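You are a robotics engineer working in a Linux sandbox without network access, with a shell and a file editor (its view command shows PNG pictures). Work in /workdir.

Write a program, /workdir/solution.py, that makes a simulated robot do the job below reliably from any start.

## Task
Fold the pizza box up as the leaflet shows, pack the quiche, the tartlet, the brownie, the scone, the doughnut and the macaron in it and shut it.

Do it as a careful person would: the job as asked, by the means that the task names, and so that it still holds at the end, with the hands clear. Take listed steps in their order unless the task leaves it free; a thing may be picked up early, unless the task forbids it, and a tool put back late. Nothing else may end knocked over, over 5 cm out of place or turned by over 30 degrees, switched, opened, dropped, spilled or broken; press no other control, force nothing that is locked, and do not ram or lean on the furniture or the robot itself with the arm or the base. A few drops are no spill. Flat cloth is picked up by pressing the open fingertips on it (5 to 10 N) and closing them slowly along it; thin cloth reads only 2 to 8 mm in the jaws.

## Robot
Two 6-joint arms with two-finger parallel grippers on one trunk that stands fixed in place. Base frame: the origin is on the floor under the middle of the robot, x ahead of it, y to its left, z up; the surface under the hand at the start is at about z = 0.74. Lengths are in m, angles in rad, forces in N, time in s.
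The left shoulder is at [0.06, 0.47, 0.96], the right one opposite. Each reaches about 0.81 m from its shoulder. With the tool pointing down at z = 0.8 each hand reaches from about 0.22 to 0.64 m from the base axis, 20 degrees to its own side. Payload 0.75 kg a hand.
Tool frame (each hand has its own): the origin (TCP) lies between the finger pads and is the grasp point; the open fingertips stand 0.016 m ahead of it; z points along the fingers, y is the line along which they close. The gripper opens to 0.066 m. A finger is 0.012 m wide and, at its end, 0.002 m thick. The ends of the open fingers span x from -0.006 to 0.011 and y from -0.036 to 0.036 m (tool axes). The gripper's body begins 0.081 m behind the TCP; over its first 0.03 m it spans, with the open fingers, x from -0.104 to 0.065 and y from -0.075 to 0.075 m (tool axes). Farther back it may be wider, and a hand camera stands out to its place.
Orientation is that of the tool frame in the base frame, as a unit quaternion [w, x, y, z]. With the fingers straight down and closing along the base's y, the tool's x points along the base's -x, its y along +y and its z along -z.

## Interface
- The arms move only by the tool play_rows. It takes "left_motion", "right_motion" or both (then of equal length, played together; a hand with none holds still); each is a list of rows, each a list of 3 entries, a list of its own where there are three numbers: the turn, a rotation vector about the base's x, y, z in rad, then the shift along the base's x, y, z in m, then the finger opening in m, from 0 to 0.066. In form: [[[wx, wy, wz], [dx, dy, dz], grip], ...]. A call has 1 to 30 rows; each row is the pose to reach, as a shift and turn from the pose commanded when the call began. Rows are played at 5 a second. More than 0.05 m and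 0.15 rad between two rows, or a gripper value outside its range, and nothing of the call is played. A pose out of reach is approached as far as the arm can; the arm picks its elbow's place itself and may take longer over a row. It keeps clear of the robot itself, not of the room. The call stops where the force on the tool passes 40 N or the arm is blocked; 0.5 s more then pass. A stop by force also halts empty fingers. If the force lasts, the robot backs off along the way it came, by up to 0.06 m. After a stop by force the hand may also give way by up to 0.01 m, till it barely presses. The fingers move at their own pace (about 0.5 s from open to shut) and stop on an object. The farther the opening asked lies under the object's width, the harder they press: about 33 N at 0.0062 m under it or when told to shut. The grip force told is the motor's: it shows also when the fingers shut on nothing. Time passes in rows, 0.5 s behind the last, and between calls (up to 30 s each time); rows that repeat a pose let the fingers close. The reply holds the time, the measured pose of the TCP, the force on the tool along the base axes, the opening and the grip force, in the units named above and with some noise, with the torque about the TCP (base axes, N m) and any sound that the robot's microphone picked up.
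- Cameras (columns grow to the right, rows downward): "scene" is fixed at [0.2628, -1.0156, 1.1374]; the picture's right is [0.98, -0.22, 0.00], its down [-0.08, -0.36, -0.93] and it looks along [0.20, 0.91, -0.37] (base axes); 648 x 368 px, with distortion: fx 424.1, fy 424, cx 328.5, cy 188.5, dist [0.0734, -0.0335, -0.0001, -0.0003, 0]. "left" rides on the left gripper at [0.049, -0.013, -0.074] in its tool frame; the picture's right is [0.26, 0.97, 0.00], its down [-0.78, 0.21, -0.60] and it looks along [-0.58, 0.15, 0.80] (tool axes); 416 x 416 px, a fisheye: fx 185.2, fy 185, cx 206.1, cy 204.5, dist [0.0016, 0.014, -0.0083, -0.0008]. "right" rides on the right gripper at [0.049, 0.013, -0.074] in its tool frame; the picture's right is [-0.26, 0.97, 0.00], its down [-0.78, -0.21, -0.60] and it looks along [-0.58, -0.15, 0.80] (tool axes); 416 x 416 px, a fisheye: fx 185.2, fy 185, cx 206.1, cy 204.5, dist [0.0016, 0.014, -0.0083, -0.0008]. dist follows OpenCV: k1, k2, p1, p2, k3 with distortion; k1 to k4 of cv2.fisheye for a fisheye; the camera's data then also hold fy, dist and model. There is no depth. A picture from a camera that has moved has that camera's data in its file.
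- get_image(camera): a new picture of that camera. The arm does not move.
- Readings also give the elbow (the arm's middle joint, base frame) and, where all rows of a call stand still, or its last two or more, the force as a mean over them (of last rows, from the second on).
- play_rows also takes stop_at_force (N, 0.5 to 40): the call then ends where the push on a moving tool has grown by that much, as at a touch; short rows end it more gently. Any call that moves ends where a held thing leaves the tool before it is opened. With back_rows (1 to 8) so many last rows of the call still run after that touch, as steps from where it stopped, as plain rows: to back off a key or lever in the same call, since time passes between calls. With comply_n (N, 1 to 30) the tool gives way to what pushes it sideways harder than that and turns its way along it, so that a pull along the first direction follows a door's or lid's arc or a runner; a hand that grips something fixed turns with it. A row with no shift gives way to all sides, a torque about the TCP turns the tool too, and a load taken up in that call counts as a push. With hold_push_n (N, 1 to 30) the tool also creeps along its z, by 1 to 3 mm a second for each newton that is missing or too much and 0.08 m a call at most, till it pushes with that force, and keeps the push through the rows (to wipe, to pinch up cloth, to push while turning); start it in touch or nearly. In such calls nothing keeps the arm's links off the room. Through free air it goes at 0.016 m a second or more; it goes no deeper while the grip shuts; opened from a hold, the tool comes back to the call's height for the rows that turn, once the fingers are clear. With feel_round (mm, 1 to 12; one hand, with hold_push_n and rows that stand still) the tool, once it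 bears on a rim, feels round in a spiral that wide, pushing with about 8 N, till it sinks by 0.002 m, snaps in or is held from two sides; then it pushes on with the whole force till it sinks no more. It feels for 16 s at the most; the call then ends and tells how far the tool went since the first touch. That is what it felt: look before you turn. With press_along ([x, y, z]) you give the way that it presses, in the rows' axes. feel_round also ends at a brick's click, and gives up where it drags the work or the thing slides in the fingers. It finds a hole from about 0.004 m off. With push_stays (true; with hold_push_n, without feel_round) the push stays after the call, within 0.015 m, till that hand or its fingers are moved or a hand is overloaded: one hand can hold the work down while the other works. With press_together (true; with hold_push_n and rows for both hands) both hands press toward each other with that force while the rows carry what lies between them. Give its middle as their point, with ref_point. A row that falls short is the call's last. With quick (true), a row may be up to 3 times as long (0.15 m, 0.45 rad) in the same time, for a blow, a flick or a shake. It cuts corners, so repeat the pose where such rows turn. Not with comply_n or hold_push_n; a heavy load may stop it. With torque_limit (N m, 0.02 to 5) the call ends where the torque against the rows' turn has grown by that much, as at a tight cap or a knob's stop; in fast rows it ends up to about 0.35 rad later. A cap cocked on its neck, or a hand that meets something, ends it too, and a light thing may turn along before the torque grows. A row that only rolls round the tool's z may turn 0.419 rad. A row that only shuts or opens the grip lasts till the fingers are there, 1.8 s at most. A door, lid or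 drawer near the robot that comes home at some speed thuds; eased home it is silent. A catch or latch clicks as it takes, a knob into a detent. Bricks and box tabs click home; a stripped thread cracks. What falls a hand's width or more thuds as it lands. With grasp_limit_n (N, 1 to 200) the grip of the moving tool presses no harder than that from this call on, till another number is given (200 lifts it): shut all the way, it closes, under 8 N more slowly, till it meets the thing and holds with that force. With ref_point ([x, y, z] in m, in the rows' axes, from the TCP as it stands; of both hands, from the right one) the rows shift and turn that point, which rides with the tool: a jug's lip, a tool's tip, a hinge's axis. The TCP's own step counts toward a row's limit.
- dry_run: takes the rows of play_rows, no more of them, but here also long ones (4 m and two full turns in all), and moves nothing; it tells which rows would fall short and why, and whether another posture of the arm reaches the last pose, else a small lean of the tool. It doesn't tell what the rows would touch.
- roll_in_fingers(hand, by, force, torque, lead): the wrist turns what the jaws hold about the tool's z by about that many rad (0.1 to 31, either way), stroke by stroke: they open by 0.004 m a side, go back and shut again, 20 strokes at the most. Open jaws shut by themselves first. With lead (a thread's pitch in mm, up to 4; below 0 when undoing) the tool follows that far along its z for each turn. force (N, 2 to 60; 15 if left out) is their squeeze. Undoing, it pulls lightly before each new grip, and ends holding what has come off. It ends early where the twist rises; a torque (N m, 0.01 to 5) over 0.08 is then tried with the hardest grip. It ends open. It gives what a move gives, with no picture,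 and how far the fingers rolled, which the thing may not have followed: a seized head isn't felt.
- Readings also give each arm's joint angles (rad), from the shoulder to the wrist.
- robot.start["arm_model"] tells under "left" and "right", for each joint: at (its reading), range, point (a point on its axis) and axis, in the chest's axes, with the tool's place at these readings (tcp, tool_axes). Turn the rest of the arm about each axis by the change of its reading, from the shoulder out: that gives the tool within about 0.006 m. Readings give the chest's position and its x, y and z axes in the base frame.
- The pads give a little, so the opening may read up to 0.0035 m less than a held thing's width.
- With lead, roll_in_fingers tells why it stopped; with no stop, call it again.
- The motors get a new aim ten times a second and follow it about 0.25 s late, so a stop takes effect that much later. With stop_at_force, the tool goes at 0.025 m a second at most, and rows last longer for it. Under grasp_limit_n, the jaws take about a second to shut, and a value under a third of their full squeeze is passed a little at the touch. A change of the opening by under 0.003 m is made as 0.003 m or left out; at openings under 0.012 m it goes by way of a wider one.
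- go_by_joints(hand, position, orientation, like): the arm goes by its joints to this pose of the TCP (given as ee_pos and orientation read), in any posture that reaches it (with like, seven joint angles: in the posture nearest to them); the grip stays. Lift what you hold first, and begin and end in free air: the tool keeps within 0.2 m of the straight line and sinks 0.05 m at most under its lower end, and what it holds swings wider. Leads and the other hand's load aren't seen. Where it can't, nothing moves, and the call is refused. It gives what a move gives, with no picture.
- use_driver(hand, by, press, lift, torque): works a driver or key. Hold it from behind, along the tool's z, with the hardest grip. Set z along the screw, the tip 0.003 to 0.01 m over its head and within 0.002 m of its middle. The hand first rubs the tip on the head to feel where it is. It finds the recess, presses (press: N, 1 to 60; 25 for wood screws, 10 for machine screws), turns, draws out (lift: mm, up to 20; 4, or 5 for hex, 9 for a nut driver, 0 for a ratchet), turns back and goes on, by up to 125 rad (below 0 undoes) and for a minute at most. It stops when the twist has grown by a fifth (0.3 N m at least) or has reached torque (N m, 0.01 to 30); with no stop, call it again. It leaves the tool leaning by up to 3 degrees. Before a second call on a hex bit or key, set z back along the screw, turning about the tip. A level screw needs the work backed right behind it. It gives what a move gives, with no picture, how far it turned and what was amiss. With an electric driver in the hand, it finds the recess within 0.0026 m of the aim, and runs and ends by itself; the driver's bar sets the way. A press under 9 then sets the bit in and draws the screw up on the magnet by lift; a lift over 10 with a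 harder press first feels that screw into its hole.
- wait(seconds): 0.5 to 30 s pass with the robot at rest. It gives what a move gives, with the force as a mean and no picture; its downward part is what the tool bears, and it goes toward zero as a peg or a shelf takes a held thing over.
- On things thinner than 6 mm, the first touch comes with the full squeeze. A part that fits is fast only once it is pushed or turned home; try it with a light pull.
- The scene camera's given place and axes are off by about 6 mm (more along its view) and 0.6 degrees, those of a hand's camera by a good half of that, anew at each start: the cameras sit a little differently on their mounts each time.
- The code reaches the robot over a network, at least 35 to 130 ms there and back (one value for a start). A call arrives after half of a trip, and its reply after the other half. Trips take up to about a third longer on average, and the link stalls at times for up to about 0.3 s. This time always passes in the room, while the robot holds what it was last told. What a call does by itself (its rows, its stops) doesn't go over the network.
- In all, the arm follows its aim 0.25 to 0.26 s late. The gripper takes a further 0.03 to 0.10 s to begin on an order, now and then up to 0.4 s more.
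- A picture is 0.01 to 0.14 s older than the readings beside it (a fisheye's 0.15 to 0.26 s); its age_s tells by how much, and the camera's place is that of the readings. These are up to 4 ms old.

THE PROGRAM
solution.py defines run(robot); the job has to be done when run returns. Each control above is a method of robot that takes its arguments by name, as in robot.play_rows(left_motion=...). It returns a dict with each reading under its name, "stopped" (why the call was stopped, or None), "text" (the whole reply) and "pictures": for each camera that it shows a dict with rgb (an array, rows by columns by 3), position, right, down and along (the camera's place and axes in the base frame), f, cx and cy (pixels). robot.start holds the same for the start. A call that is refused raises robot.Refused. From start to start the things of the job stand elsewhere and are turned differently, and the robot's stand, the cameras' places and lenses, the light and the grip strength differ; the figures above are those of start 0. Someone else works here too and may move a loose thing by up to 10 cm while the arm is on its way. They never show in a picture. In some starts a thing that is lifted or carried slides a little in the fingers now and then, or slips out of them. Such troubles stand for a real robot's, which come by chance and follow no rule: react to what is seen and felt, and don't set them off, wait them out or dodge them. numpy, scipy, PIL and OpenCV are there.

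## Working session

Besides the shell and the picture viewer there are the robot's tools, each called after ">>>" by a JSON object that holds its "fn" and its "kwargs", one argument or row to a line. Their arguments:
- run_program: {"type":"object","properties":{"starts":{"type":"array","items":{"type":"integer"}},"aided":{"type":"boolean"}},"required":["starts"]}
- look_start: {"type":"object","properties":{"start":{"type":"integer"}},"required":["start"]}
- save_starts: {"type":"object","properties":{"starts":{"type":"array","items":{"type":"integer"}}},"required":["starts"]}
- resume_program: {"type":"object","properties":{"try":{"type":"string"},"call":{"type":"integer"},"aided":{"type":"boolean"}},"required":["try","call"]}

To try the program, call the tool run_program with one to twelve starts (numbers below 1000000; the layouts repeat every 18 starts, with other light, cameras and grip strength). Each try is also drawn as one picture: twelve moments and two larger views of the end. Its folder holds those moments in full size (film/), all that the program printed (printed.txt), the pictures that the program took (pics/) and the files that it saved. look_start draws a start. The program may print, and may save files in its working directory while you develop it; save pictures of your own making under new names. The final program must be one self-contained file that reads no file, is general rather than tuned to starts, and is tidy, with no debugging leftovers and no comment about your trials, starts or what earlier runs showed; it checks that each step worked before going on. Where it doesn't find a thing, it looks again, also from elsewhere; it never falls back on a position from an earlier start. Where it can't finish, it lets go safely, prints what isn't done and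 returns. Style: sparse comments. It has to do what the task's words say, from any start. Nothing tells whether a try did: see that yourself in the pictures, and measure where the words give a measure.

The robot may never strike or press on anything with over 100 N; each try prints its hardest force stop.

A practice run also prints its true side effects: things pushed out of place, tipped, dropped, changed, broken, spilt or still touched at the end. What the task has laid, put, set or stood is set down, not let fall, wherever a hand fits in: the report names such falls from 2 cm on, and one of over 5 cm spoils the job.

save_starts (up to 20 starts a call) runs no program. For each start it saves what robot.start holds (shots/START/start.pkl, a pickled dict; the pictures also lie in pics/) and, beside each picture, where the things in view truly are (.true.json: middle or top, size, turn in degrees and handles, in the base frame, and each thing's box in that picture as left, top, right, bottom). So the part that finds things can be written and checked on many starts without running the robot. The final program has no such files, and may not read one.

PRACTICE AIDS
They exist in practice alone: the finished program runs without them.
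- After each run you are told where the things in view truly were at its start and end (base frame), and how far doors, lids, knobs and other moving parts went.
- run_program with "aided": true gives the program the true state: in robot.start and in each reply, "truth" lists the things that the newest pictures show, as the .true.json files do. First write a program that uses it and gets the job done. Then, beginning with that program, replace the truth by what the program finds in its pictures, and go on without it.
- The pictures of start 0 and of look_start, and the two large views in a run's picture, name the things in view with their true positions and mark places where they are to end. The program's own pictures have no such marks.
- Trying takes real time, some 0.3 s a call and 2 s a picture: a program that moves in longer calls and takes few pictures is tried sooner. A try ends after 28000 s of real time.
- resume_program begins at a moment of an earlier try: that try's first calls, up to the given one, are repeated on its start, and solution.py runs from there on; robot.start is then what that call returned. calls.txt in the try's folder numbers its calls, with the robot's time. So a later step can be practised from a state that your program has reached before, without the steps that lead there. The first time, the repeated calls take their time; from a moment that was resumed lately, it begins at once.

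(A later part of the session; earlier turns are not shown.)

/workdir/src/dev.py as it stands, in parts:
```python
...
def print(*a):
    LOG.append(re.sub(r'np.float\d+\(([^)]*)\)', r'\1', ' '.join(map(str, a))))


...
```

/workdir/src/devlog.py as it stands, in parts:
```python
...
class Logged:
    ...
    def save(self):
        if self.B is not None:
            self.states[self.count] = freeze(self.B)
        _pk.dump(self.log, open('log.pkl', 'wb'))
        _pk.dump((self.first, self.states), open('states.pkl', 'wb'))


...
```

```bash
cd /workdir; ls runs/112_start35; cat runs/112_start35/printed.txt | tail -30; wc -l runs/112_start35/calls.txt; tail -n 60 runs/112_start35/calls.txt | cut -c1-120
```

```text
calls.txt
film
film.png
pics
printed.txt
solution.py
Not done: folding the wing+, folding the back wall, packing the quiche, packing the tartlet, packing the brownie, packing the scone, packing the doughnut, packing the macaron, shutting the lid
735 runs/112_start35/calls.txt
676 1105.5 s play_rows
677 1106.7 s play_rows
678 1113.1 s play_rows
679 1114.5 s play_rows
680 1117.5 s play_rows
681 1120.3 s play_rows
682 1121.5 s play_rows
683 1125.8 s play_rows
684 1125.9 s get_image
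685 1128.8 s go_by_joints
686 1130.0 s play_rows
687 1130.1 s get_image
688 1132.2 s play_rows
689 1133.4 s play_rows
690 1135.2 s play_rows
691 1136.9 s play_rows
692 1137.0 s get_image
693 1139.6 s go_by_joints
694 1140.9 s play_rows
695 1140.9 s get_image
696 1142.7 s play_rows
697 1143.9 s play_rows
698 1150.3 s play_rows
699 1151.6 s play_rows
700 1154.7 s play_rows
701 1157.3 s play_rows
702 1160.0 s play_rows
703 1161.5 s play_rows
704 1162.2 s play_rows
705 1166.6 s play_rows
706 1166.7 s get_image
707 1170.3 s go_by_joints
708 1171.0 s play_rows
709 1171.1 s get_image
710 1175.5 s go_by_joints
711 1176.2 s play_rows
712 1176.3 s get_image
713 1179.4 s go_by_joints
714 1180.6 s play_rows
715 1180.6 s get_image
716 1182.7 s play_rows
717 1183.8 s play_rows
718 1185.4 s play_rows
719 1187.2 s play_rows
720 1187.3 s get_image
721 1190.0 s go_by_joints
722 1191.3 s play_rows
723 1191.3 s get_image
724 1192.6 s play_rows
725 1193.8 s play_rows
726 1195.0 s play_rows
727 1196.8 s play_rows
728 1198.6 s play_rows
729 1200.9 s play_rows
730 1203.0 s play_rows
731 1204.2 s play_rows
732 1207.8 s play_rows
733 1207.9 s get_image
734 1210.8 s go_by_joints
735 1211.6 s play_rows
```

```bash
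cd /workdir; cat src/dev.py | head -80; cat mk.py; ls runs/112_start35/pics | tail -50
```

```text
TRUE = {'side+': 'left side', 'side-': 'right side', 'front ear+': 'left front ear', 'front ear-': 'right front ear',
        'back ear+': 'left back ear', 'back ear-': 'right back ear', 'wing+': 'left lid wing', 'wing-': 'right lid wing',
        'front': 'front wall', 'top': 'wall top', 'inner': 'inner wall', 'back': 'back wall', 'lid': 'lid', 'flap': 'lid flap'}
SHORT = {k: k.replace('front ear', 'fe').replace('back ear', 'be').replace('side', 's').replace('wing', 'w') for k in TRUE}
SEEN, LOG = {}, []
import builtins as _bi


def print(*a):
    LOG.append(re.sub(r'np.float\d+\(([^)]*)\)', r'\1', ' '.join(map(str, a))))


def truth(reply):
    return {t['name']: t for t in reply.get('truth', [])}


def tell(B, label, hand=None, least=1.5):
    reply = B.robot.log[-1][2]
    t = truth(reply)
    s = f'{B.robot.count} {label}:'
    for k, n in TRUE.items():
        a = t.get('pizza box ' + n)
        if a and abs(a['now'] - SEEN.get(k, 0)) > least:
            s += f" {SHORT[k]}={a['now']:.0f}"
            SEEN[k] = a['now']
    if 'pizza box' in t:
        b = t['pizza box']
        p = vec(*np.multiply(b['centre'], 1e3), wrap(np.radians(b['yaw'] - 180)) * 57.3, b['tilt'])
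        if np.abs(p - SEEN.get('box', 0)).max() > 2.5:
            s += " box(%.0f,%.0f,%.0f,%.0f,t%.0f)" % tuple(p)
            SEEN['box'] = p
    for h in ([hand] if isinstance(hand, str) else hand or []):
        a = B.arm[h]
        p = (apply(a.pose, TIP) - apply(a.goal, TIP)) @ B.world.box[:3, :3] * 1e3
        s += f" {h[0]}({p[0]:.0f},{p[1]:.0f},{p[2]:.0f}) w{a.width*1e3:.0f} g{a.squeeze:.0f} F({a.force[0]:.0f},{a.force[1]:.0f},{a.force[2]:.0f})"
    s += ''.join(f' <{k}: {v}>' for k, v in reply.items() if 'hear' in k)
    print(s)


def looked(B, view, tried, settled):
    t, W = truth(B.robot.log[-1][2]), B.world
    s = f'look {view.hand[0]} ' + ' '.join(f'{a:.2f}/{n}' for a, n in tried) + (' LOST' if settled is None else '')
    if 'pizza box' in t:
        b = t['pizza box']
        s += ' e(%.0f,%.0f,%.0f)' % tuple((W.get('box') - [*b['centre'][:2], wrap(np.radians(b['yaw'] - 180))]) * [1e3, 1e3, 57.3])
    else:
        s += ' at(%.0f,%.0f,%.0f)' % tuple(W.get('box') * [1e3, 1e3, 57.3])
    for k, n in TRUE.items():
        a, est = t.get('pizza box ' + n), np.degrees(W.angles[k])
        if k in B.unsure or a and abs(a['now'] - est) > 5:
            s += f' [{SHORT[k]}~{est:.0f}' + (f' lead {W.leads.get(k, -1):.0f}' if k in B.unsure else '') + (' !' if a and abs(a['now'] - est) > 5 else '') + ']'
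    tell(B, s)


def begin(robot, cls):
    now = vec(*robot.start['left_ee_pos'], *robot.start['right_ee_pos'])
    B = thaw(cls, robot, RESUME[min(RESUME, key=lambda k: np.abs(now - k).sum())]) if RESUME else cls(robot)
    robot.B = B
    return B


def run(robot):
    import traceback, time
    np.set_printoptions(precision=4, suppress=True, linewidth=170)
    robot = Logged(robot)
    t0 = time.process_time()
    try:
        job(robot)
    except Exception:
        print(traceback.format_exc())
    finally:
        robot.save()
        open('log.txt', 'w').write('\n'.join(LOG) + '\n')
        _bi.print(f'{robot.count} calls, cpu {time.process_time() - t0:.0f}', *[k for k in LOG if not k[0].isdigit() and not k.startswith('  chose')][-4:], sep='\n')


def spotted(B, name, found):
    t = truth(B.robot.log[-1][2]).get(name)
#!/usr/bin/env python3
import sys,glob,pickle,base64,py_compile
args=[a for a in sys.argv[1:] if '@' not in a]; res={}
for spec in [a for a in sys.argv[1:] if '@' in a]:
    run,call=spec.split('@'); call=int(call)
    d=[x for x in glob.glob(f'/workdir/runs/{run}*') if '_' not in run or x.endswith(run)][0]
    first,st=pickle.load(open(d+'/states.pkl','rb'))
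    log=pickle.load(open(d+'/log.pkl','rb'))
    if log[call-first][0]=='play_rows' and call-1 in st:
        a,b=pickle.loads(st[call]),pickle.loads(st[call-1])
        for h in a['arm']:
            for k in ('way','wanted','goal','load','grip','extra'): a['arm'][h][k]=b['arm'][h][k]
        st[call]=pickle.dumps(a)
    r=[e[2] for e in log[:call-first+1] if 'left_ee_pos' in e[2]][-1]
    res[(*map(float,r['left_ee_pos']),*map(float,r['right_ee_pos']))]=base64.b64encode(pickle.dumps((call,st[call]))).decode(); print(d,call,[k for k in r if 'time' in k or 'clock' in k])
src=''.join(open(f'/workdir/src/{n}.py').read() for n in ['base','model','track','food','arm','work','fold','pack','job','devlog','dev']+args)
open('/workdir/solution.py','w').write(src+f'\n\nRESUME = {res!r}\n')
py_compile.compile('/workdir/solution.py',doraise=True)
661_right.json
661_right.png
669_right.json
669_right.png
672_right.json
672_right.png
680_right.json
680_right.png
684_right.json
684_right.png
687_right.json
687_right.png
695_right.json
695_right.png
698_right.json
698_right.png
706_right.json
706_right.png
709_right.json
709_right.png
713_right.json
713_right.png
722_right.json
722_right.png
725_right.json
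725_right.png
732_right.json
732_right.png
743_right.json
743_right.png
746_right.json
746_right.png
751_right.json
751_right.png
754_right.json
754_right.png
765_right.json
765_right.png
768_right.json
768_right.png
771_right.json
771_right.png
774_right.json
774_right.png
780_right.json
780_right.png
783_right.json
783_right.png
793_right.json
793_right.png
```

```bash
cd /workdir; cat t44.py; cat t42.py; cat sm.sh; cat lg.sh
```

```text
import sys,glob,pickle,numpy as np
from PIL import Image
d=glob.glob(f'/workdir/runs/{sys.argv[1]}*')[0]
log=pickle.load(open(d+'/log.pkl','rb')); first=pickle.load(open(d+'/states.pkl','rb'))[0]
ims=[]
for k in map(int,sys.argv[2:]):
    n,kw,r,_=log[k-first]
    for c,p in r.get('pictures',{}).items():
        ims.append(Image.fromarray(np.array(p['rgb'],np.uint8)))
W=Image.new('RGB',(sum(m.width for m in ims),max(m.height for m in ims)))
x=0
for m in ims: W.paste(m,(x,0)); x+=m.width
W.save('v/a.png'); print(len(ims))
# one line per stroke
import sys,glob,re
for d in sorted(glob.glob(f'/workdir/runs/{sys.argv[1]}*')):
    print('##',d.split('/')[-1]); cur=None; ang={}; box=None; out=[]
    def flush():
        if cur and cur[2] and (len(sys.argv)<3 or re.search(sys.argv[2],cur[1]+('F' if any(k.startswith('c') for k in cur[2]) else 'N'))): print(cur[0],cur[1],' '.join(cur[2]))
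    for l in open(d+'/log.txt'):
        m=re.match(r'(\d+) == folding the (\S+?):',l)
        if m or ' == ' in l:
            flush(); cur=(m[1],m[2],[]) if m else None
        for k,v in re.findall(r'(?<![\[\w])(s[+-]|w[+-]|flap)=(-?\d+)',l): ang[k]=int(v)
        b=re.search(r'box\((-?\d+),(-?\d+)',l); mv=''
        if b:
            nb=(int(b[1]),int(b[2]))
            if box: mv='>%d'%round(((nb[0]-box[0])**2+(nb[1]-box[1])**2)**.5)
            box=nb
        if not cur: continue
        key={'side-':'s-','side+':'s+','wing-':'w-','wing+':'w+','flap':'flap'}.get(cur[1])
        if not key: continue
        m=re.match(r'\d+ (bend|catch) (\S+).*\(w(\d+)\) a(-?\d+):.* w(\d+) g(\d+)',l)
        if m: cur[2].append(('c' if m[1]=='catch' else f'{m[2]}:{ang.get(key)}')+f'/d{int(m[3])-int(m[5])}a{m[4]}{mv}')
        if re.match(r'\d+ look',l) and cur[2] and not cur[2][-1].startswith('='): cur[2].append(f'={ang.get(key)}')
    flush()
#!/bin/bash
# summary of steps
for d in runs/$1*; do echo "## $d"; awk '/ == /{n=$0; sub(/^[0-9]+ == ([a-z]+ing the )?/,"",n); sub(/:.*/,"",n); if(n!=l){if(l!="")printf "%s x%d @%d; ",l,c,f; l=n;c=0;f=$1} c++} END{printf "%s x%d @%d\n",l,c,f}' $d/log.txt; grep -v '^[0-9 ]' $d/log.txt | grep -v '^travel\|^refused' | cut -c1-110 | sort | uniq -c | head -${2:-12}; grep -c '^  stop' $d/log.txt; done
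#!/bin/bash
# lg.sh RUN[_start] [from] [to]
f=$(ls -d runs/$1* | head -1)/log.txt
grep -v "^[0-9]* look . [0-9./]* e([-0-9,]*):$" $f | awk -v a=${2:-0} -v b=${3:-99999} '{ if ($1 ~ /^[0-9]+$/) c=$1; if (c>=a && c<=b) print }' | cut -c1-${W:-150}
```

```bash
cd /workdir; python3 - <<'E'
from PIL import Image
import glob
fs=sorted(glob.glob('runs/112_start35/pics/*_right.png'))[-16:]
print([f.split('/')[-1][:3] for f in fs])
W=Image.new('RGB',(416*4,416*4))
for i,f in enumerate(fs): W.paste(Image.open(f),(416*(i%4),416*(i//4)))
W.resize((1400,1400)).save('v/a.png')
E
python3 t42.py 110 'wing' | cut -c1-170
```

```text
['709', '713', '722', '725', '732', '743', '746', '751', '754', '765', '768', '771', '774', '780', '783', '793']
## 110_start10
448 wing- c/d3a15 4:4/d-1a15 22:22/d-1a16 40:41/d0a17 57:20/d17a16 =20
474 wing- 52:50/d0a22 84:83/d3a21 97:94/d2a20 =46
489 wing- 77:85/d5a31 108:112/d2a30 140:143/d2a29 164:166/d3a28 =91
503 wing+ c/d7a12 4:4/d0a15 22:21/d1a14>3 40:8/d16a14 =8
525 wing+ c/d4a12 8:12/d-2a15 26:31/d-2a15 43:51/d-1a15 61:70/d0a16 =33
547 wing+ 62:62/d7a18 94:94/d8a18 125:121/d3a20 157:150/d3a20 =83
561 wing+ 114:93/d-1a46 146:129/d0a42>4 177:168/d-2a37 =91
## 110_start11
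481 wing- c/d-1a17>3 4:5/d-3a18 22:23/d-2a20 40:42/d-1a22>3 57:60/d-1a22 =28
501 wing- 62:57/d1a23 93:90/d3a21 125:119/d4a17 156:144/d3a17 =81
515 wing- 114:86/d1a41 145:140/d1a42 177:172/d1a40 =92
527 wing+ c/d-1a19 4:5/d-1a20 22:23/d-1a18 40:41/d0a18 57:17/d16a21>6 =17
554 wing+ c/d-2a20 17:22/d-3a21 34:41/d2a17>3 52:58/d5a16>8 70:77/d7a16 =37
573 wing+ 67:71/d8a24 99:102/d8a24 130:128/d3a25 160:152/d1a28 =87
## 110_start13
444 wing- c/d3a14 4:4/d-1a15 22:1/d16a14 =1
464 wing- c/d3a13 4:5/d-3a15 22:24/d-3a15 40:43/d-2a15 57:63/d-1a16 =29
483 wing- 61:58/d6a19 93:89/d5a19 124:121/d5a17 156:146/d3a18 =79
496 wing- 112:90/d1a43 143:140/d1a43 175:172/d2a41 =92
508 wing+ c/d2a17 4:5/d0a18 22:21/d4a16>7 40:6/d17a17 =6
528 wing+ c/d1a17 7:10/d-2a18>3 24:26/d8a14>12 42:38/d10a14>9 60:53/d8a16 =24
548 wing+ 55:55/d2a22 86:87/d4a23 103:111/d10a22 =60
569 wing+ 91:87/d3a37 122:109/d1a37 154:151/d4a37 170:165/d2a37 =93
## 110_start15
466 wing- c/d3a14 4:3/d-2a16 22:22/d-2a17 40:41/d-1a17 57:59/d0a18 =26
491 wing- 58:57/d5a21 90:87/d3a21 122:128/d10a21 153:157/d5a21 157:152/d2a20 =86
508 wing+ c/d2a16 4:4/d-1a17 22:22/d-1a17 40:40/d-1a17 57:59/d0a18 =26
536 wing+ 57:57/d3a22 89:90/d3a23 108:118/d9a24 =64
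549 wing+ 94:93/d2a41 126:111/d1a39 157:156/d3a40 173:168/d1a37 =91
## 110_start16
517 wing- c/d3a14 4:4/d-2a16 22:23/d-1a16 40:6/d16a15 =6
545 wing- c/d2a16 4:10/d-1a16 22:29/d0a16 40:48/d1a16 57:66/d2a16 =31
563 wing- 64:58/d6a19 95:86/d4a16 127:118/d3a15 158:144/d3a15 =78
577 wing- 111:99/d-4a47 142:144/d2a44 174:172/d2a42 178:172/d0a40 =100
591 wing+ c/d4a15 4:4/d0a15 22:22/d1a16 40:10/d14a18>4 =10
611 wing+ c/d1a16 8:14/d-2a17 26:32/d4a14>5 43:48/d5a13>4 61:69/d4a17 =32
631 wing+ 62:63/d8a19 93:94/d8a19 125:122/d4a22 156:151/d3a23 =81
644 wing+ 112:90/d1a44 143:128/d1a42 175:169/d1a39 =90
## 110_start4
530 wing- c/d3a13 4:4/d-3a15 22:23/d-3a16 40:42/d-2a16 57:61/d-1a17 =29
557 wing- 59:59/d5a19 91:90/d6a16 122:122/d4a19 154:147/d2a19 157:149/d1a19 =88
573 wing+ c/d1a16 4:4/d-2a18 22:23/d-2a18 40:42/d-1a18 57:61/d0a18 =27
601 wing+ 58:56/d9a16 90:86/d10a16>10 108:113/d10a22 =60
615 wing+ 91:87/d2a39 123:112/d1a39 154:152/d3a37 171:162/d1a36 =92
```

View /workdir/v/a.png

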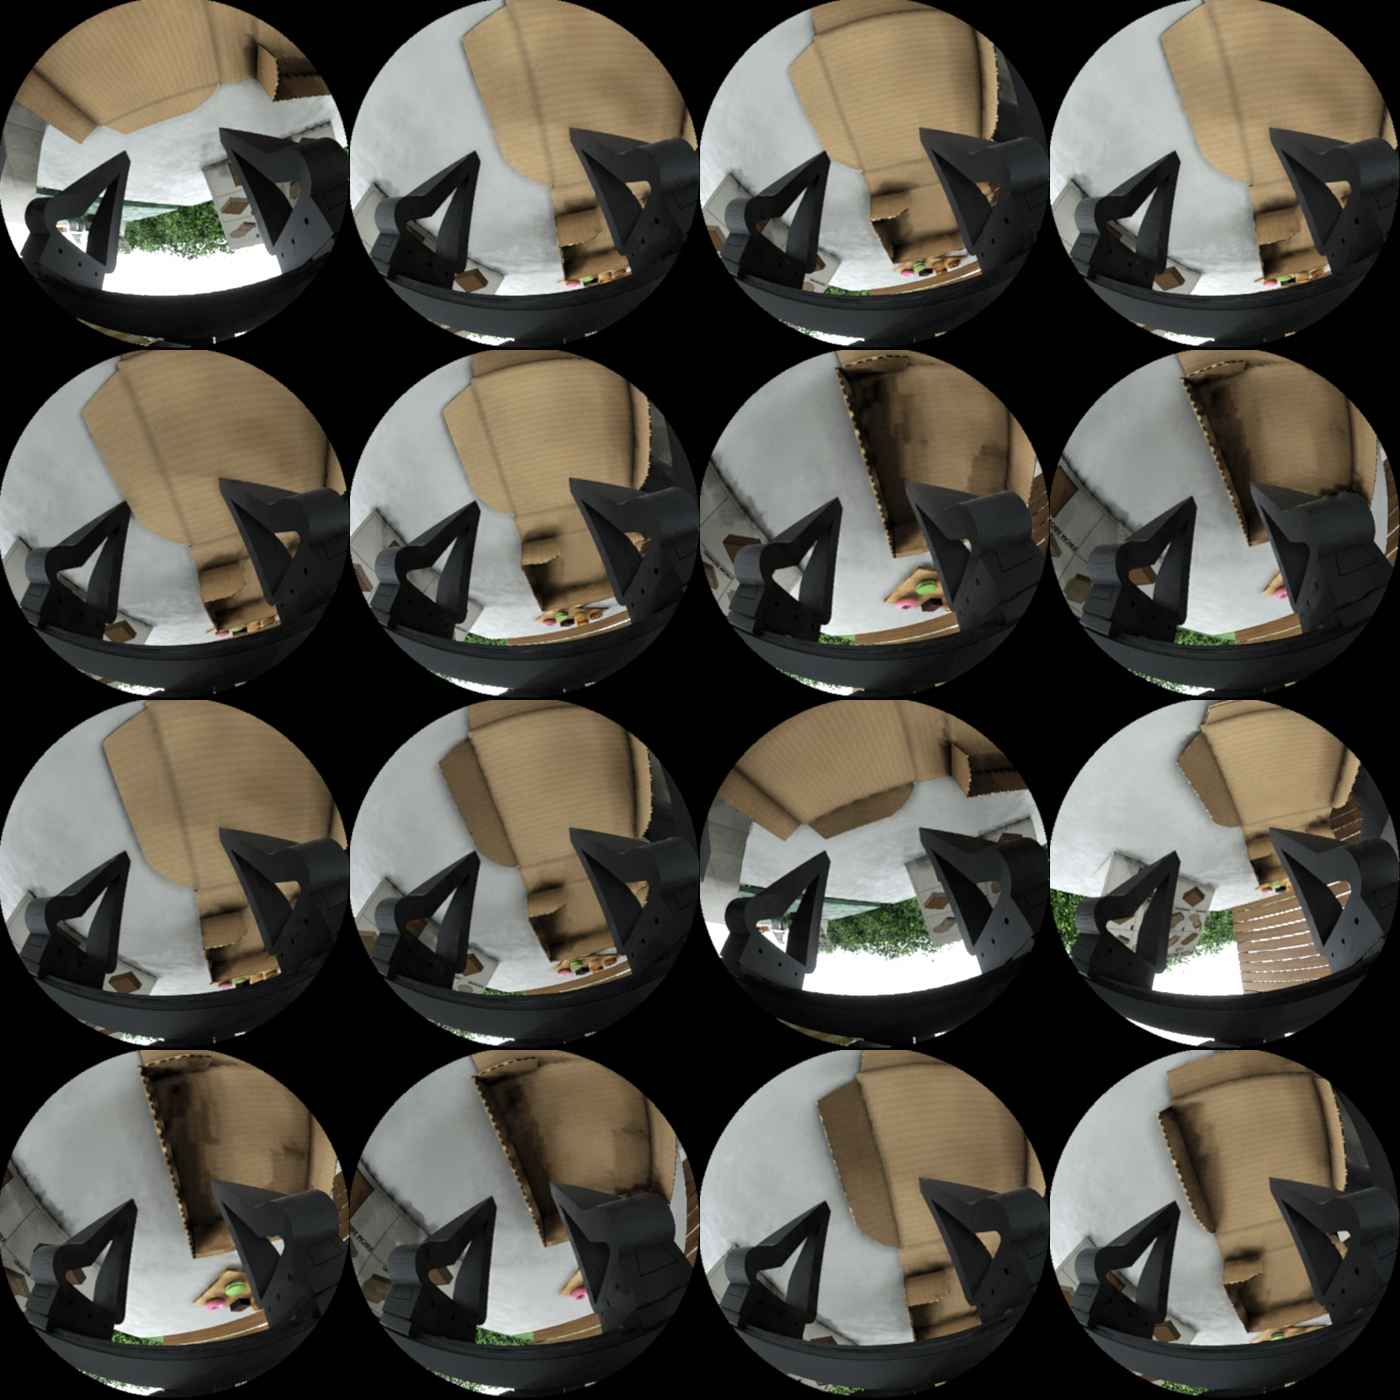

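```bash
cd /workdir; ./mk.py main; wc -l solution.py
```

```text
2322 solution.py
```

>>> {"fn": "run_program", "kwargs": {
  "starts": [35,30,20,18],
  "aided": true
}}

```text
start 35: the program ran to its end; ended at 1315 s after 788 calls; force stops 0; side effects: tartbox flap is still touched; picture: runs/113_start35/film.png
truly, at the start (base frame, m): pizza box middle [0.394, -0.216, 0.741], turned 166.0 degrees; quiche middle [0.491, 0.295, 0.759], turned -146.0 degrees; pizza box inside top [0.394, -0.217, 0.743], turned 166.0 degrees; tartlet middle [0.423, 0.249, 0.759], turned -146.0 degrees; brownie middle [0.537, 0.226, 0.76], turned -146.0 degrees; scone middle [0.469, 0.181, 0.763], turned -146.0 degrees; doughnut middle [0.582, 0.158, 0.761], turned -146.0 degrees; macaron middle [0.514, 0.113, 0.761], turned -146.0 degrees; pizza box right front ear middle [0.306, -0.063, 0.741], turned to -0.0 degrees (shut 90.0, open 0.0); pizza box right side middle [0.276, -0.187, 0.741], turned to 0.0 degrees (shut 90.0, open 0.0); pizza box front wall middle [0.424, -0.092, 0.741], turned to -0.0 degrees (shut 90.0, open 0.0); pizza box wall top middle [0.431, -0.065, 0.741], turned to -0.0 degrees (shut 90.0, open 0.0); pizza box inner wall middle [0.437, -0.038, 0.741], turned to 0.0 degrees (shut 90.0, open 0.0); pastry board middle [0.503, 0.204, 0.745], turned -146.0 degrees; pizza box right back ear middle [0.247, -0.31, 0.741], turned to 0.0 degrees (shut 90.0, open 0.0); pizza box left front ear middle [0.542, -0.12, 0.741], turned to -0.0 degrees (shut 90.0, open 0.0)
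truly, at the end (base frame, m): pizza box middle [0.389, -0.12, 0.741], turned 157.0 degrees; quiche middle [0.491, 0.295, 0.759], turned -146.0 degrees; pizza box inside top [0.388, -0.122, 0.743], turned 157.0 degrees; tartlet middle [0.423, 0.249, 0.759], turned -146.0 degrees; brownie middle [0.537, 0.226, 0.76], turned -146.0 degrees; scone middle [0.469, 0.181, 0.763], turned -146.0 degrees; doughnut middle [0.582, 0.158, 0.761], turned -146.0 degrees; macaron middle [0.514, 0.113, 0.761], turned -146.0 degrees; pizza box right lid wing middle [0.206, -0.316, 0.761], turned to 94.9 degrees (shut 90.0, open 0.0); pizza box lid middle [0.291, -0.348, 0.741], turned to -0.0 degrees (shut 90.0, open 0.0); pizza box lid flap middle [0.248, -0.447, 0.759], turned to 58.9 degrees (shut 90.0, open 0.0); pizza box right back ear middle [0.287, -0.183, 0.767], turned to 90.5 degrees (shut 90.0, open 0.0); pizza box back wall middle [0.339, -0.237, 0.741], turned to 0.0 degrees (shut 90.0, open 0.0); pizza box left back ear middle [0.413, -0.238, 0.767], turned to 88.6 degrees (shut 90.0, open 0.0); pizza box left lid wing middle [0.392, -0.396, 0.742], turned to 0.1 degrees (shut 90.0, open 0.0); pizza box right side middle [0.3, -0.082, 0.767], turned to 89.1 degrees (shut 90.0, open 0.0)
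truly, parts that move: pizza box right front ear turns from 90 (shut) to 0 (open) degrees: -0 at the start, -5.9 to 172 on the way, 89.6 at the end; pizza box right side turns from 90 (shut) to 0 (open) degrees: 0 at the start, 0 to 137.4 on the way, 89.1 at the end; pizza box front wall turns from 90 (shut) to 0 (open) degrees: -0 at the start, -0.1 to 91.6 on the way, 89.4 at the end; pizza box wall top turns from 90 (shut) to 0 (open) degrees: -0 at the start, -0.3 to 96.9 on the way, 88.6 at the end; pizza box inner wall turns from 90 (shut) to 0 (open) degrees: 0 at the start, 0 to 109.3 on the way, 90.6 at the end; pizza box right back ear turns from 90 (shut) to 0 (open) degrees: 0 at the start, -5.9 to 172 on the way, 90.5 at the end; pizza box left front ear turns from 90 (shut) to 0 (open) degrees: -0 at the start, -6 to 172 on the way, 89.6 at the end; pizza box back wall turns from 90 (shut) to 0 (open) degrees: -0 at the start, -1.4 to 1.3 on the way, 0 at the end
788 calls, cpu 136
  doubts {'side-': (87, 87)}
  doubts {'side-': (88, 64)}
  doubts {'front ear-': (87, 87), 'side-': (63, 63)}
LEFT ['folding the wing+']

start 30: the program ran to its end; ended at 1212 s after 755 calls; force stops 0; side effects: none; picture: runs/113_start30/film.png
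truly, at the start (base frame, m): pizza box middle [0.498, -0.194, 0.741], turned -169.0 degrees; quiche middle [0.39, 0.165, 0.759], turned -34.0 degrees; pizza box inside top [0.499, -0.196, 0.743], turned -169.0 degrees; tartlet middle [0.459, 0.119, 0.759], turned -34.0 degrees; brownie middle [0.436, 0.233, 0.76], turned -34.0 degrees; scone middle [0.504, 0.188, 0.763], turned -34.0 degrees; doughnut middle [0.481, 0.301, 0.761], turned -34.0 degrees; macaron middle [0.549, 0.256, 0.761], turned -34.0 degrees; pizza box right front ear middle [0.354, -0.093, 0.741], turned to -0.0 degrees (shut 90.0, open 0.0); pizza box right side middle [0.379, -0.218, 0.741], turned to 0.0 degrees (shut 90.0, open 0.0); pizza box front wall middle [0.473, -0.07, 0.741], turned to -0.0 degrees (shut 90.0, open 0.0); pizza box wall top middle [0.467, -0.042, 0.741], turned to -0.0 degrees (shut 90.0, open 0.0); pizza box inner wall middle [0.462, -0.015, 0.741], turned to 0.0 degrees (shut 90.0, open 0.0); pizza box right back ear middle [0.404, -0.342, 0.741], turned to 0.0 degrees (shut 90.0, open 0.0); pizza box left front ear middle [0.592, -0.045, 0.741], turned to -0.0 degrees (shut 90.0, open 0.0); pizza box back wall middle [0.524, -0.318, 0.741], turned to -0.0 degrees (shut 90.0, open 0.0)
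truly, at the end (base frame, m): pizza box middle [0.363, -0.058, 0.741], turned -180.0 degrees; pizza box inside top [0.363, -0.06, 0.743], turned -180.0 degrees; pizza box right back ear middle [0.295, -0.157, 0.767], turned to 89.4 degrees (shut 90.0, open 0.0); pizza box back wall middle [0.363, -0.161, 0.767], turned to 87.6 degrees (shut 90.0, open 0.0); pastry board middle [0.47, 0.21, 0.745], turned -34.0 degrees; pizza box lid middle [0.363, -0.065, 0.788], turned to 94.3 degrees (shut 90.0, open 0.0); pizza box right lid wing middle [0.273, -0.063, 0.768], turned to 93.7 degrees (shut 90.0, open 0.0); pizza box right side middle [0.267, -0.059, 0.767], turned to 89.6 degrees (shut 90.0, open 0.0); pizza box wall top middle [0.363, 0.04, 0.791], turned to 90.9 degrees (shut 90.0, open 0.0); pizza box front wall middle [0.363, 0.043, 0.767], turned to 89.4 degrees (shut 90.0, open 0.0); pizza box inner wall middle [0.363, 0.036, 0.767], turned to 88.3 degrees (shut 90.0, open 0.0); pizza box left side middle [0.46, -0.058, 0.767], turned to 89.6 degrees (shut 90.0, open 0.0)
truly, parts that move: pizza box right front ear turns from 90 (shut) to 0 (open) degrees: -0 at the start, -10.3 to 172 on the way, 89.6 at the end; pizza box right side turns from 90 (shut) to 0 (open) degrees: 0 at the start, 0 to 139.6 on the way, 89.6 at the end; pizza box front wall turns from 90 (shut) to 0 (open) degrees: -0 at the start, -0.1 to 90.7 on the way, 89.4 at the end; pizza box wall top turns from 90 (shut) to 0 (open) degrees: -0 at the start, -0.2 to 98.4 on the way, 90.9 at the end; pizza box inner wall turns from 90 (shut) to 0 (open) degrees: 0 at the start, 0 to 109.5 on the way, 88.3 at the end; pizza box right back ear turns from 90 (shut) to 0 (open) degrees: 0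 at the start, -10.3 to 171.3 on the way, 89.4 at the end; pizza box left front ear turns from 90 (shut) to 0 (open) degrees: -0 at the start, -29 to 172 on the way, 89.6 at the end; pizza box back wall turns from 90 (shut) to 0 (open) degrees: -0 at the start, -1.1 to 90.6 on the way, 87.6 at the end
755 calls, cpu 123
  lid edges 25 27
  stop left in row 3 (left hand): the held thing left the tool; 
  shapes (177, 89.0, 93.0, 85.0) (121, 85.0, 82.0, 87.0)
LEFT []

start 20: the program ran to its end; ended at 1399 s after 845 calls; force stops 1, the hardest at 42 N; side effects: none; picture: runs/113_start20/film.png
truly, at the start (base frame, m): pizza box middle [0.435, -0.269, 0.741], turned 176.0 degrees; quiche middle [0.49, 0.216, 0.759], turned -126.0 degrees; pizza box inside top [0.434, -0.27, 0.743], turned 176.0 degrees; tartlet middle [0.442, 0.15, 0.759], turned -126.0 degrees; brownie middle [0.557, 0.168, 0.76], turned -126.0 degrees; scone middle [0.509, 0.101, 0.763], turned -126.0 degrees; doughnut middle [0.623, 0.119, 0.761], turned -126.0 degrees; macaron middle [0.575, 0.053, 0.761], turned -126.0 degrees; pizza box front wall middle [0.443, -0.142, 0.741], turned to -0.0 degrees (shut 90.0, open 0.0); pizza box wall top middle [0.445, -0.114, 0.741], turned to -0.0 degrees (shut 90.0, open 0.0); pizza box right side middle [0.313, -0.26, 0.741], turned to 0.0 degrees (shut 90.0, open 0.0); pizza box right front ear middle [0.322, -0.133, 0.741], turned to -0.0 degrees (shut 90.0, open 0.0); pizza box inner wall middle [0.447, -0.086, 0.741], turned to 0.0 degrees (shut 90.0, open 0.0); pizza box left side middle [0.556, -0.277, 0.741], turned to 0.0 degrees (shut 90.0, open 0.0); pizza box left front ear middle [0.564, -0.15, 0.741],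 turned to -0.0 degrees (shut 90.0, open 0.0); pizza box back wall middle [0.426, -0.395, 0.741], turned to -0.0 degrees (shut 90.0, open 0.0)
truly, at the end (base frame, m): pizza box inside top [0.36, -0.046, 0.743], turned 179.0 degrees; pizza box back wall middle [0.358, -0.147, 0.767], turned to 87.6 degrees (shut 90.0, open 0.0); pizza box wall top middle [0.361, 0.055, 0.792], turned to 89.2 degrees (shut 90.0, open 0.0); pizza box lid middle [0.36, -0.051, 0.788], turned to 94.4 degrees (shut 90.0, open 0.0); pizza box right lid wing middle [0.268, -0.047, 0.768], turned to 90.3 degrees (shut 90.0, open 0.0); pizza box right side middle [0.263, -0.042, 0.767], turned to 89.6 degrees (shut 90.0, open 0.0); pizza box front wall middle [0.361, 0.058, 0.767], turned to 89.4 degrees (shut 90.0, open 0.0); pizza box inner wall middle [0.361, 0.051, 0.767], turned to 89.9 degrees (shut 90.0, open 0.0); pizza box left side middle [0.456, -0.046, 0.767], turned to 89.6 degrees (shut 90.0, open 0.0); pastry board middle [0.533, 0.135, 0.745], turned -126.0 degrees
truly, parts that move: pizza box front wall turns from 90 (shut) to 0 (open) degrees: -0 at the start, -0 to 91.9 on the way, 89.4 at the end; pizza box wall top turns from 90 (shut) to 0 (open) degrees: -0 at the start, -0.3 to 97.2 on the way, 89.2 at the end; pizza box right side turns from 90 (shut) to 0 (open) degrees: 0 at the start, 0 to 138.2 on the way, 89.6 at the end; pizza box right front ear turns from 90 (shut) to 0 (open) degrees: -0 at the start, -7.5 to 171.2 on the way, 89.6 at the end; pizza box inner wall turns from 90 (shut) to 0 (open) degrees: 0 at the start, 0 to 110 on the way, 89.9 at the end; pizza box left side turns from 90 (shut) to 0 (open) degrees: 0 at the start, 0 to 137.5 on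 the way, 89.6 at the end; pizza box left front ear turns from 90 (shut) to 0 (open) degrees: -0 at the start, -2.5 to 172 on the way, 89.6 at the end; pizza box back wall turns from 90 (shut) to 0 (open) degrees: -0 at the start, -1.9 to 90.5 on the way, 87.6 at the end
845 calls, cpu 140
  stop right in row 3 (right hand): the held thing left the tool;
  lid edges 47 47
  shapes (156, 88.0, 90.0, 85.0) (79, 52.0, -3.0, 67.0)
LEFT []

start 18: the program ran to its end; ended at 1283 s after 794 calls; force stops 0; side effects: none; picture: runs/113_start18/film.png
truly, at the start (base frame, m): pizza box middle [0.435, -0.171, 0.741], turned 179.0 degrees; quiche middle [0.557, 0.168, 0.759], turned -24.0 degrees; pizza box inside top [0.435, -0.173, 0.743], turned 179.0 degrees; tartlet middle [0.632, 0.135, 0.759], turned -24.0 degrees; brownie middle [0.59, 0.243, 0.76], turned -24.0 degrees; scone middle [0.665, 0.21, 0.763], turned -24.0 degrees; doughnut middle [0.622, 0.318, 0.761], turned -24.0 degrees; macaron middle [0.697, 0.286, 0.761], turned -24.0 degrees; pizza box right front ear middle [0.316, -0.042, 0.741], turned to -0.0 degrees (shut 90.0, open 0.0); pizza box front wall middle [0.437, -0.045, 0.741], turned to -0.0 degrees (shut 90.0, open 0.0); pizza box wall top middle [0.438, -0.016, 0.741], turned to -0.0 degrees (shut 90.0, open 0.0); pizza box right side middle [0.313, -0.169, 0.741], turned to 0.0 degrees (shut 90.0, open 0.0); pizza box inner wall middle [0.438, 0.012, 0.741], turned to 0.0 degrees (shut 90.0, open 0.0); pizza box left front ear middle [0.559, -0.046, 0.741], turned to -0.0 degrees (shut 90.0, open 0.0); pizza box right back ear middle [0.311, -0.295, 0.741], turned to 0.0 degrees (shut 90.0, open 0.0); pizza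 box left side middle [0.556, -0.174, 0.741], turned to 0.0 degrees (shut 90.0, open 0.0)
truly, at the end (base frame, m): pizza box inside top [0.368, -0.029, 0.743], turned 179.0 degrees; pizza box back wall middle [0.366, -0.13, 0.767], turned to 87.6 degrees (shut 90.0, open 0.0); pizza box wall top middle [0.37, 0.071, 0.791], turned to 91.2 degrees (shut 90.0, open 0.0); pizza box front wall middle [0.37, 0.075, 0.767], turned to 89.5 degrees (shut 90.0, open 0.0); pizza box inner wall middle [0.37, 0.068, 0.767], turned to 89.3 degrees (shut 90.0, open 0.0); pizza box lid middle [0.368, -0.034, 0.788], turned to 94.4 degrees (shut 90.0, open 0.0); pizza box lid flap middle [0.37, 0.063, 0.764], turned to 83.9 degrees (shut 90.0, open 0.0); pizza box right lid wing middle [0.275, -0.03, 0.768], turned to 87.9 degrees (shut 90.0, open 0.0); pizza box right side middle [0.271, -0.025, 0.767], turned to 89.6 degrees (shut 90.0, open 0.0); pizza box left side middle [0.464, -0.029, 0.767], turned to 89.6 degrees (shut 90.0, open 0.0); pastry board middle [0.627, 0.227, 0.745], turned -24.0 degrees
truly, parts that move: pizza box right front ear turns from 90 (shut) to 0 (open) degrees: -0 at the start, -9.9 to 172 on the way, 89.6 at the end; pizza box front wall turns from 90 (shut) to 0 (open) degrees: -0 at the start, -0.3 to 91.3 on the way, 89.5 at the end; pizza box wall top turns from 90 (shut) to 0 (open) degrees: -0 at the start, -0.2 to 98.6 on the way, 91.2 at the end; pizza box right side turns from 90 (shut) to 0 (open) degrees: 0 at the start, 0 to 139.3 on the way, 89.6 at the end; pizza box inner wall turns from 90 (shut) to 0 (open) degrees: 0 at the start, 0 to 110 on the way, 89.3 at the end; pizza box left front ear turns from 90 (shut) to 0 (open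) degrees: -0 at the start, -7.3 to 172 on the way, 89.6 at the end; pizza box right back ear turns from 90 (shut) to 0 (open) degrees: 0 at the start, -9.9 to 172 on the way, 89.4 at the end; pizza box left side turns from 90 (shut) to 0 (open) degrees: 0 at the start, 0 to 138.1 on the way, 89.6 at the end
794 calls, cpu 139
  doubts {'side+': (105, 93)}
  lid edges 44 46
  shapes (212, 92.0, 87.0, 86.0) (131, 35.0, -0.0, 60.0)
LEFT []
```

```bash
cd /workdir; ./sm.sh 113; python3 t42.py 113_start35 'wing' | cut -c1-170
```

```text
## runs/113_start18
box x1 @0; side- x4 @0; side+ x7 @96; back ear- x1 @250; back ear+ x1 @281; front ear+ x1 @305; front ear- x1 @330; front wall x2 @355; flap x2 @470; wing- x2 @520; wing+ x3 @563; back wall x1 @620; quiche x1 @653; tartlet x1 @667; brownie x1 @681; scone x1 @695; doughnut x1 @709; macaron x1 @723; lid x1 @737
      1 LEFT []
12
## runs/113_start20
box x1 @0; side- x4 @0; side+ x6 @103; back ear- x1 @234; back ear+ x1 @261; front ear+ x1 @288; front ear- x1 @310; front wall x3 @334; flap x2 @486; wing- x3 @535; wing+ x4 @591; back wall x1 @676; quiche x1 @706; tartlet x1 @718; brownie x1 @730; scone x1 @744; doughnut x1 @758; macaron x1 @772; lid x1 @786
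      1 LEFT []
      1 folding the wing-: stopped in row 2 (right hand): the force on the tool passed its limit at 42 N (the readings
8
## runs/113_start30
box x1 @0; side- x4 @0; side+ x3 @102; back ear- x3 @159; back ear+ x1 @217; front ear+ x1 @238; front ear- x1 @271; front wall x2 @296; flap x2 @410; wing- x3 @453; wing+ x4 @507; back wall x1 @574; quiche x1 @606; tartlet x1 @618; brownie x1 @631; scone x1 @643; doughnut x2 @657; macaron x1 @681; lid x1 @695
      1 LEFT []
10
## runs/113_start35
box x1 @0; side- x4 @0; side+ x7 @88; back ear- x1 @232; back ear+ x1 @259; front ear+ x1 @281; front ear- x1 @307; front wall x2 @331; flap x2 @448; wing- x8 @491; wing+ x12 @624
      1 LEFT ['folding the wing+']
11
## 113_start35
491 wing- c/d2a15 4:4/d-1a15 22:0/d17a15 =0
511 wing- c/d3a15 4:3/d-1a15 22:0/d15a15 =0
528 wing- c/d4a13>3 4:4/d-1a14 22:0/d16a13 =0
546 wing- c/d2a17 4:4/d0a18 22:0/d17a17 =0
558 wing- c/d2a15 4:4/d-2a16 22:0/d17a15 =0
577 wing- c/d1a17 4:5/d-1a17 22:23/d0a17 40:42/d0a17 57:60/d0a17 =27
596 wing- 60:58/d1a24>3 91:97/d7a21 123:124/d5a19 154:158/d4a19 =83
611 wing- 116:88/d1a43 147:143/d2a43 178:172/d-1a42 =95
624 wing+ c/d1a18 4:4/d0a19 22:0/d18a19 =0
643 wing+ c/d1a15 4:4/d-3a17>4 22:0/d17a16 =0
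657 wing+ c/d1a15 4:5/d-3a16 22:0/d18a16>3 =0
668 wing+ c/d1a16 4:4/d-2a17 22:0/d17a17>3 =0
679 wing+ c/d-2a17 4:5/d-4a20 22:0/d17a19 =0
690 wing+ c/d1a16 4:5/d-2a17>4 22:0/d17a17 =0
704 wing+ c/d1a15 4:5/d-3a17 22:0/d17a17>3 =0
719 wing+ c/d0a16 4:4/d-3a17 22:0/d17a15 =0
730 wing+ c/d-2a18 4:5/d-3a19>5 22:0/d18a18 =0
744 wing+ c/d0a16 4:5/d-3a18>4 22:0/d17a18 =0
756 wing+ c/d3a16 4:4/d-1a16 22:0/d15a15 =0
775 wing+ c/d-1a17 4:5/d-4a18>4 22:0/d17a17 =0
```

```bash
cd /workdir; W=190 ./lg.sh 113_start35 491 690 | grep -v chose | head -90
```

```text
491 look r 0.80/97 e(0,2,-0) [be-~85 !] [flap~58 lead 19]: flap=58 box(381,-114,741,-1,t0)
491 == folding the wing-:
494 look r 0.79/184 e(3,0,-0) [be-~84 !] [top~83 !] [inner~100 !]:
498 put at [ 0.415 -0.13   0.   ]: box(414,-129,742,0,t0) r(-1,0,1) w40 g0 F(0,0,-2)
499 look r 0.88/196 e(0,2,-0) [be-~83 !] [top~83 !] [inner~100 !]:
502 look r 0.50/217 0.50/217 0.49/217 e(-0,-2,-1) [be-~83 !]:
506 catch -0.045 floor -0.6 (w61) a15: r(-3,-1,-1) w59 g5 F(-3,-2,24)
507 bend 4 r0.00 (w57) a15: w-=4 r(-1,-1,-0) w58 g4 F(-12,-2,27)
508 bend 22 r0.23 (w56) a15: w-=0 r(8,-0,-2) w39 g0 F(-2,-1,16)
511 look r 0.70/247 e(2,-4,1) [be-~81 !] [w-~2 lead 3]:
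511 == folding the wing-:
514 look r 0.56/235 0.55/235 0.56/235 e(1,-4,0) [be-~81 !]:
517 catch -0.045 floor 0.2 (w61) a15: r(-3,-0,-1) w58 g6 F(-1,0,21)
518 bend 4 r0.00 (w56) a15: w-=3 r(0,-0,0) w57 g5 F(-12,-1,26)
519 bend 22 r0.23 (w55) a15: w-=0 r(8,-0,-2) w40 g0 F(-2,-0,12)
522 look r 0.70/226 e(-0,-4,0) [be-~79 !] [w-~2 lead 2]:
525 look r 0.73/398 e(2,-2,0) [be-~79 !] [w-~-1 lead 3]:
528 look r 0.95/139 e(3,-3,-0) [be-~79 !] [w-~-1 lead 3]:
528 == folding the wing-:
531 look r 0.55/228 0.55/227 0.55/227 e(1,-2,0) [be-~79 !]:
535 catch -0.045 floor 1.0 (w61) a13: box(411,-130,742,-1,t0) r(-4,-1,-1) w57 g6 F(-2,2,22)
536 bend 4 r0.00 (w55) a14: w-=4 r(-0,-1,-0) w56 g6 F(-9,-2,23)
537 bend 22 r0.24 (w54) a13: w-=0 r(7,-1,-2) w38 g0 F(-2,1,11)
540 look r 0.70/261 e(2,-4,-0) [be-~77 !] [w-~2 lead 3]:
543 look r 0.73/398 e(3,-3,-0) [be-~77 !] [w-~-2 lead 3]:
546 look r 0.95/139 e(3,-3,-0) [be-~77 !] [w-~-2 lead 3]:
546 == folding the wing-:
549 look r 0.57/222 0.54/226 0.57/222 e(1,-4,-0) [be-~77 !]:
553 catch -0.045 floor 0.4 (w61) a17: r(-1,2,-0) w59 g6 F(-1,1,25)
554 bend 4 r0.00 (w59) a18: w-=4 r(0,2,-0) w59 g5 F(-11,-1,26)
555 bend 22 r0.22 (w58) a17: w-=0 r(8,1,-2) w41 g0 F(-2,2,13)
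558 look r 0.72/226 e(5,-3,-0) [be-~75 !] [w-~3 lead 3]:
558 == folding the wing-:
561 look r 0.53/229 0.49/232 0.48/300 e(3,-4,-0) [be-~74 !]:
566 catch -0.045 floor -0.2 (w61) a15: r(-3,-1,-1) w59 g6 F(-4,1,22)
567 bend 4 r0.00 (w57) a16: w-=4 r(0,-1,0) w59 g5 F(-11,-2,26)
568 bend 22 r0.23 (w56) a15: w-=0 r(8,-0,-2) w39 g0 F(-1,0,13)
571 look r 0.69/239 e(3,-4,-0) [be-~73 !] [w-~4 lead 3]:
574 look r 0.72/399 e(4,-4,-1) [be-~72 !] [w-~-1 lead 3]:
577 look r 0.95/142 e(4,-3,-1) [be-~72 !] [w-~-1 lead 3]:
577 == folding the wing-:
580 look r 0.60/224 e(0,-4,-0) [be-~72 !]:
585 catch -0.045 floor 0.3 (w61) a17: r(-2,0,-0) w60 g6 F(-6,1,29)
586 bend 4 r0.00 (w59) a17: w-=5 r(-0,0,0) w60 g5 F(-12,-1,28)
587 bend 22 r0.23 (w58) a17: w-=23 r(-0,-0,-0) w58 g12 F(-11,-1,27)
588 bend 40 r0.45 (w56) a17: w-=42 r(-0,-0,0) w56 g8 F(-11,-1,27)
589 bend 57 r0.68 (w52) a17: w-=60 r(0,0,-0) w52 g3 F(-10,-0,27)
  stop right in row 3 (right hand): the held thing left the tool;
593 look r 0.70/242 e(4,-4,-1) [be-~70 !] [w-~29 lead 0]: w-=27
  doubts {'side-': (89, 89)}
596 look r 0.78/164 e(4,-3,-1) [be-~70 !] [w-~28 lead -1]:
596 == folding the wing-:
599 look r 0.66/262 e(2,-2,-1) [be-~69 !]:
604 bend 60 r0.33 (w55) a24: w-=58 box(408,-131,742,-1,t0) r(0,2,-1) w54 g6 F(1,1,21)
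605 bend 91 r0.66 (w44) a21: w-=97 r(0,2,-2) w37 g4 F(0,2,20)
  stop right in row 1 (right hand): the held thing left the tool;
607 bend 123 r0.87 (w28) a19: w-=124 r(-3,1,-3) w23 g0 F(-4,-0,21)
608 bend 154 r0.87 (w12) a19: w-=158 r(-3,1,-2) w8 g3 F(-3,0,20)
611 look r 0.71/250 e(3,-3,-0) [be-~68 !] [w-~84 lead 25]: w-=83
611 == folding the wing-:
614 look r 0.89/77 e(3,-2,-1) [be-~68 !]:
619 bend 116 r0.01 (w47) a43: w-=88 r(-2,-0,0) w46 g2 F(-3,-0,25)
620 bend 147 r0.32 (w34) a43: w-=143 r(-2,-0,0) w32 g1 F(-2,1,25)
621 bend 178 r0.60 (w6) a42: w-=172 r(-5,-0,0) w7 g0 F(-4,0,26)
624 look r 0.91/92 e(1,-3,-0) [be-~68 !] [w-~97 lead 22]: w-=95
624 == folding the wing+:
627 look r 0.88/186 e(2,-3,-1) [fe+~81 !] [fe-~82 !] [be-~67 !] [inner~100 !]:
631 put at [ 0.41  -0.118 -0.5  ]: box(411,-112,741,-27,t0) r(0,0,-1) w40 g0 F(-0,-0,-1)
632 look r 0.86/152 e(1,-6,-1) [fe+~81 !] [fe-~81 !] [be-~67 !] [inner~100 !]:
635 look r 0.52/221 0.55/232 0.55/231 e(2,-3,-1) [be-~67 !]:
638 catch -0.045 floor -2.1 (w61) a18: r(0,-1,-2) w60 g5 F(5,2,10)
639 bend 4 r0.00 (w60) a19: w+=4 r(-1,-1,0) w60 g5 F(10,-1,15)
640 bend 22 r0.22 (w59) a19: w+=0 r(-9,-0,-2) w41 g0 F(5,-0,17)
643 look r 0.75/204 e(-4,-2,-0) [be-~67 !] [w+~2 lead 4]:
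643 == folding the wing+:
  doubts {'side-': (86, 86)}
646 look r 0.59/199 0.59/199 0.60/198 e(-4,-5,-0) [be-~67 !]:
649 catch -0.045 floor -1.3 (w61) a15: r(3,-0,-0) w60 g6 F(6,0,11)
650 bend 4 r0.00 (w57) a17: w+=4 box(407,-111,742,-27,t0) r(-0,-0,0) w60 g5 F(12,-1,13)
651 bend 22 r0.23 (w56) a16: w+=0 r(-9,0,-2) w39 g0 F(5,0,15)
654 look r 0.76/220 e(-2,-1,0) [be-~67 !] [w+~2 lead 2]:
657 look r 0.93/121 e(-2,-4,0) [be-~67 !] [w+~0 lead 20]:
657 == folding the wing+:
660 look r 0.52/223 0.52/221 0.51/224 e(-5,-5,0) [be-~67 !]:
663 catch -0.045 floor -1.2 (w61) a15: r(3,1,-0) w60 g4 F(7,2,10)
664 bend 4 r0.00 (w57) a16: w+=5 r(0,1,-0) w60 g6 F(13,-0,11)
665 bend 22 r0.23 (w56) a16: w+=0 flap=60 box(404,-111,742,-27,t0) r(-9,1,-2) w38 g0 F(6,2,14)
668 look r 0.74/201 e(-2,-2,-0) [be-~67 !] [w+~2 lead 4]:
668 == folding the wing+:
  doubts {'side-': (87, 87)}
```

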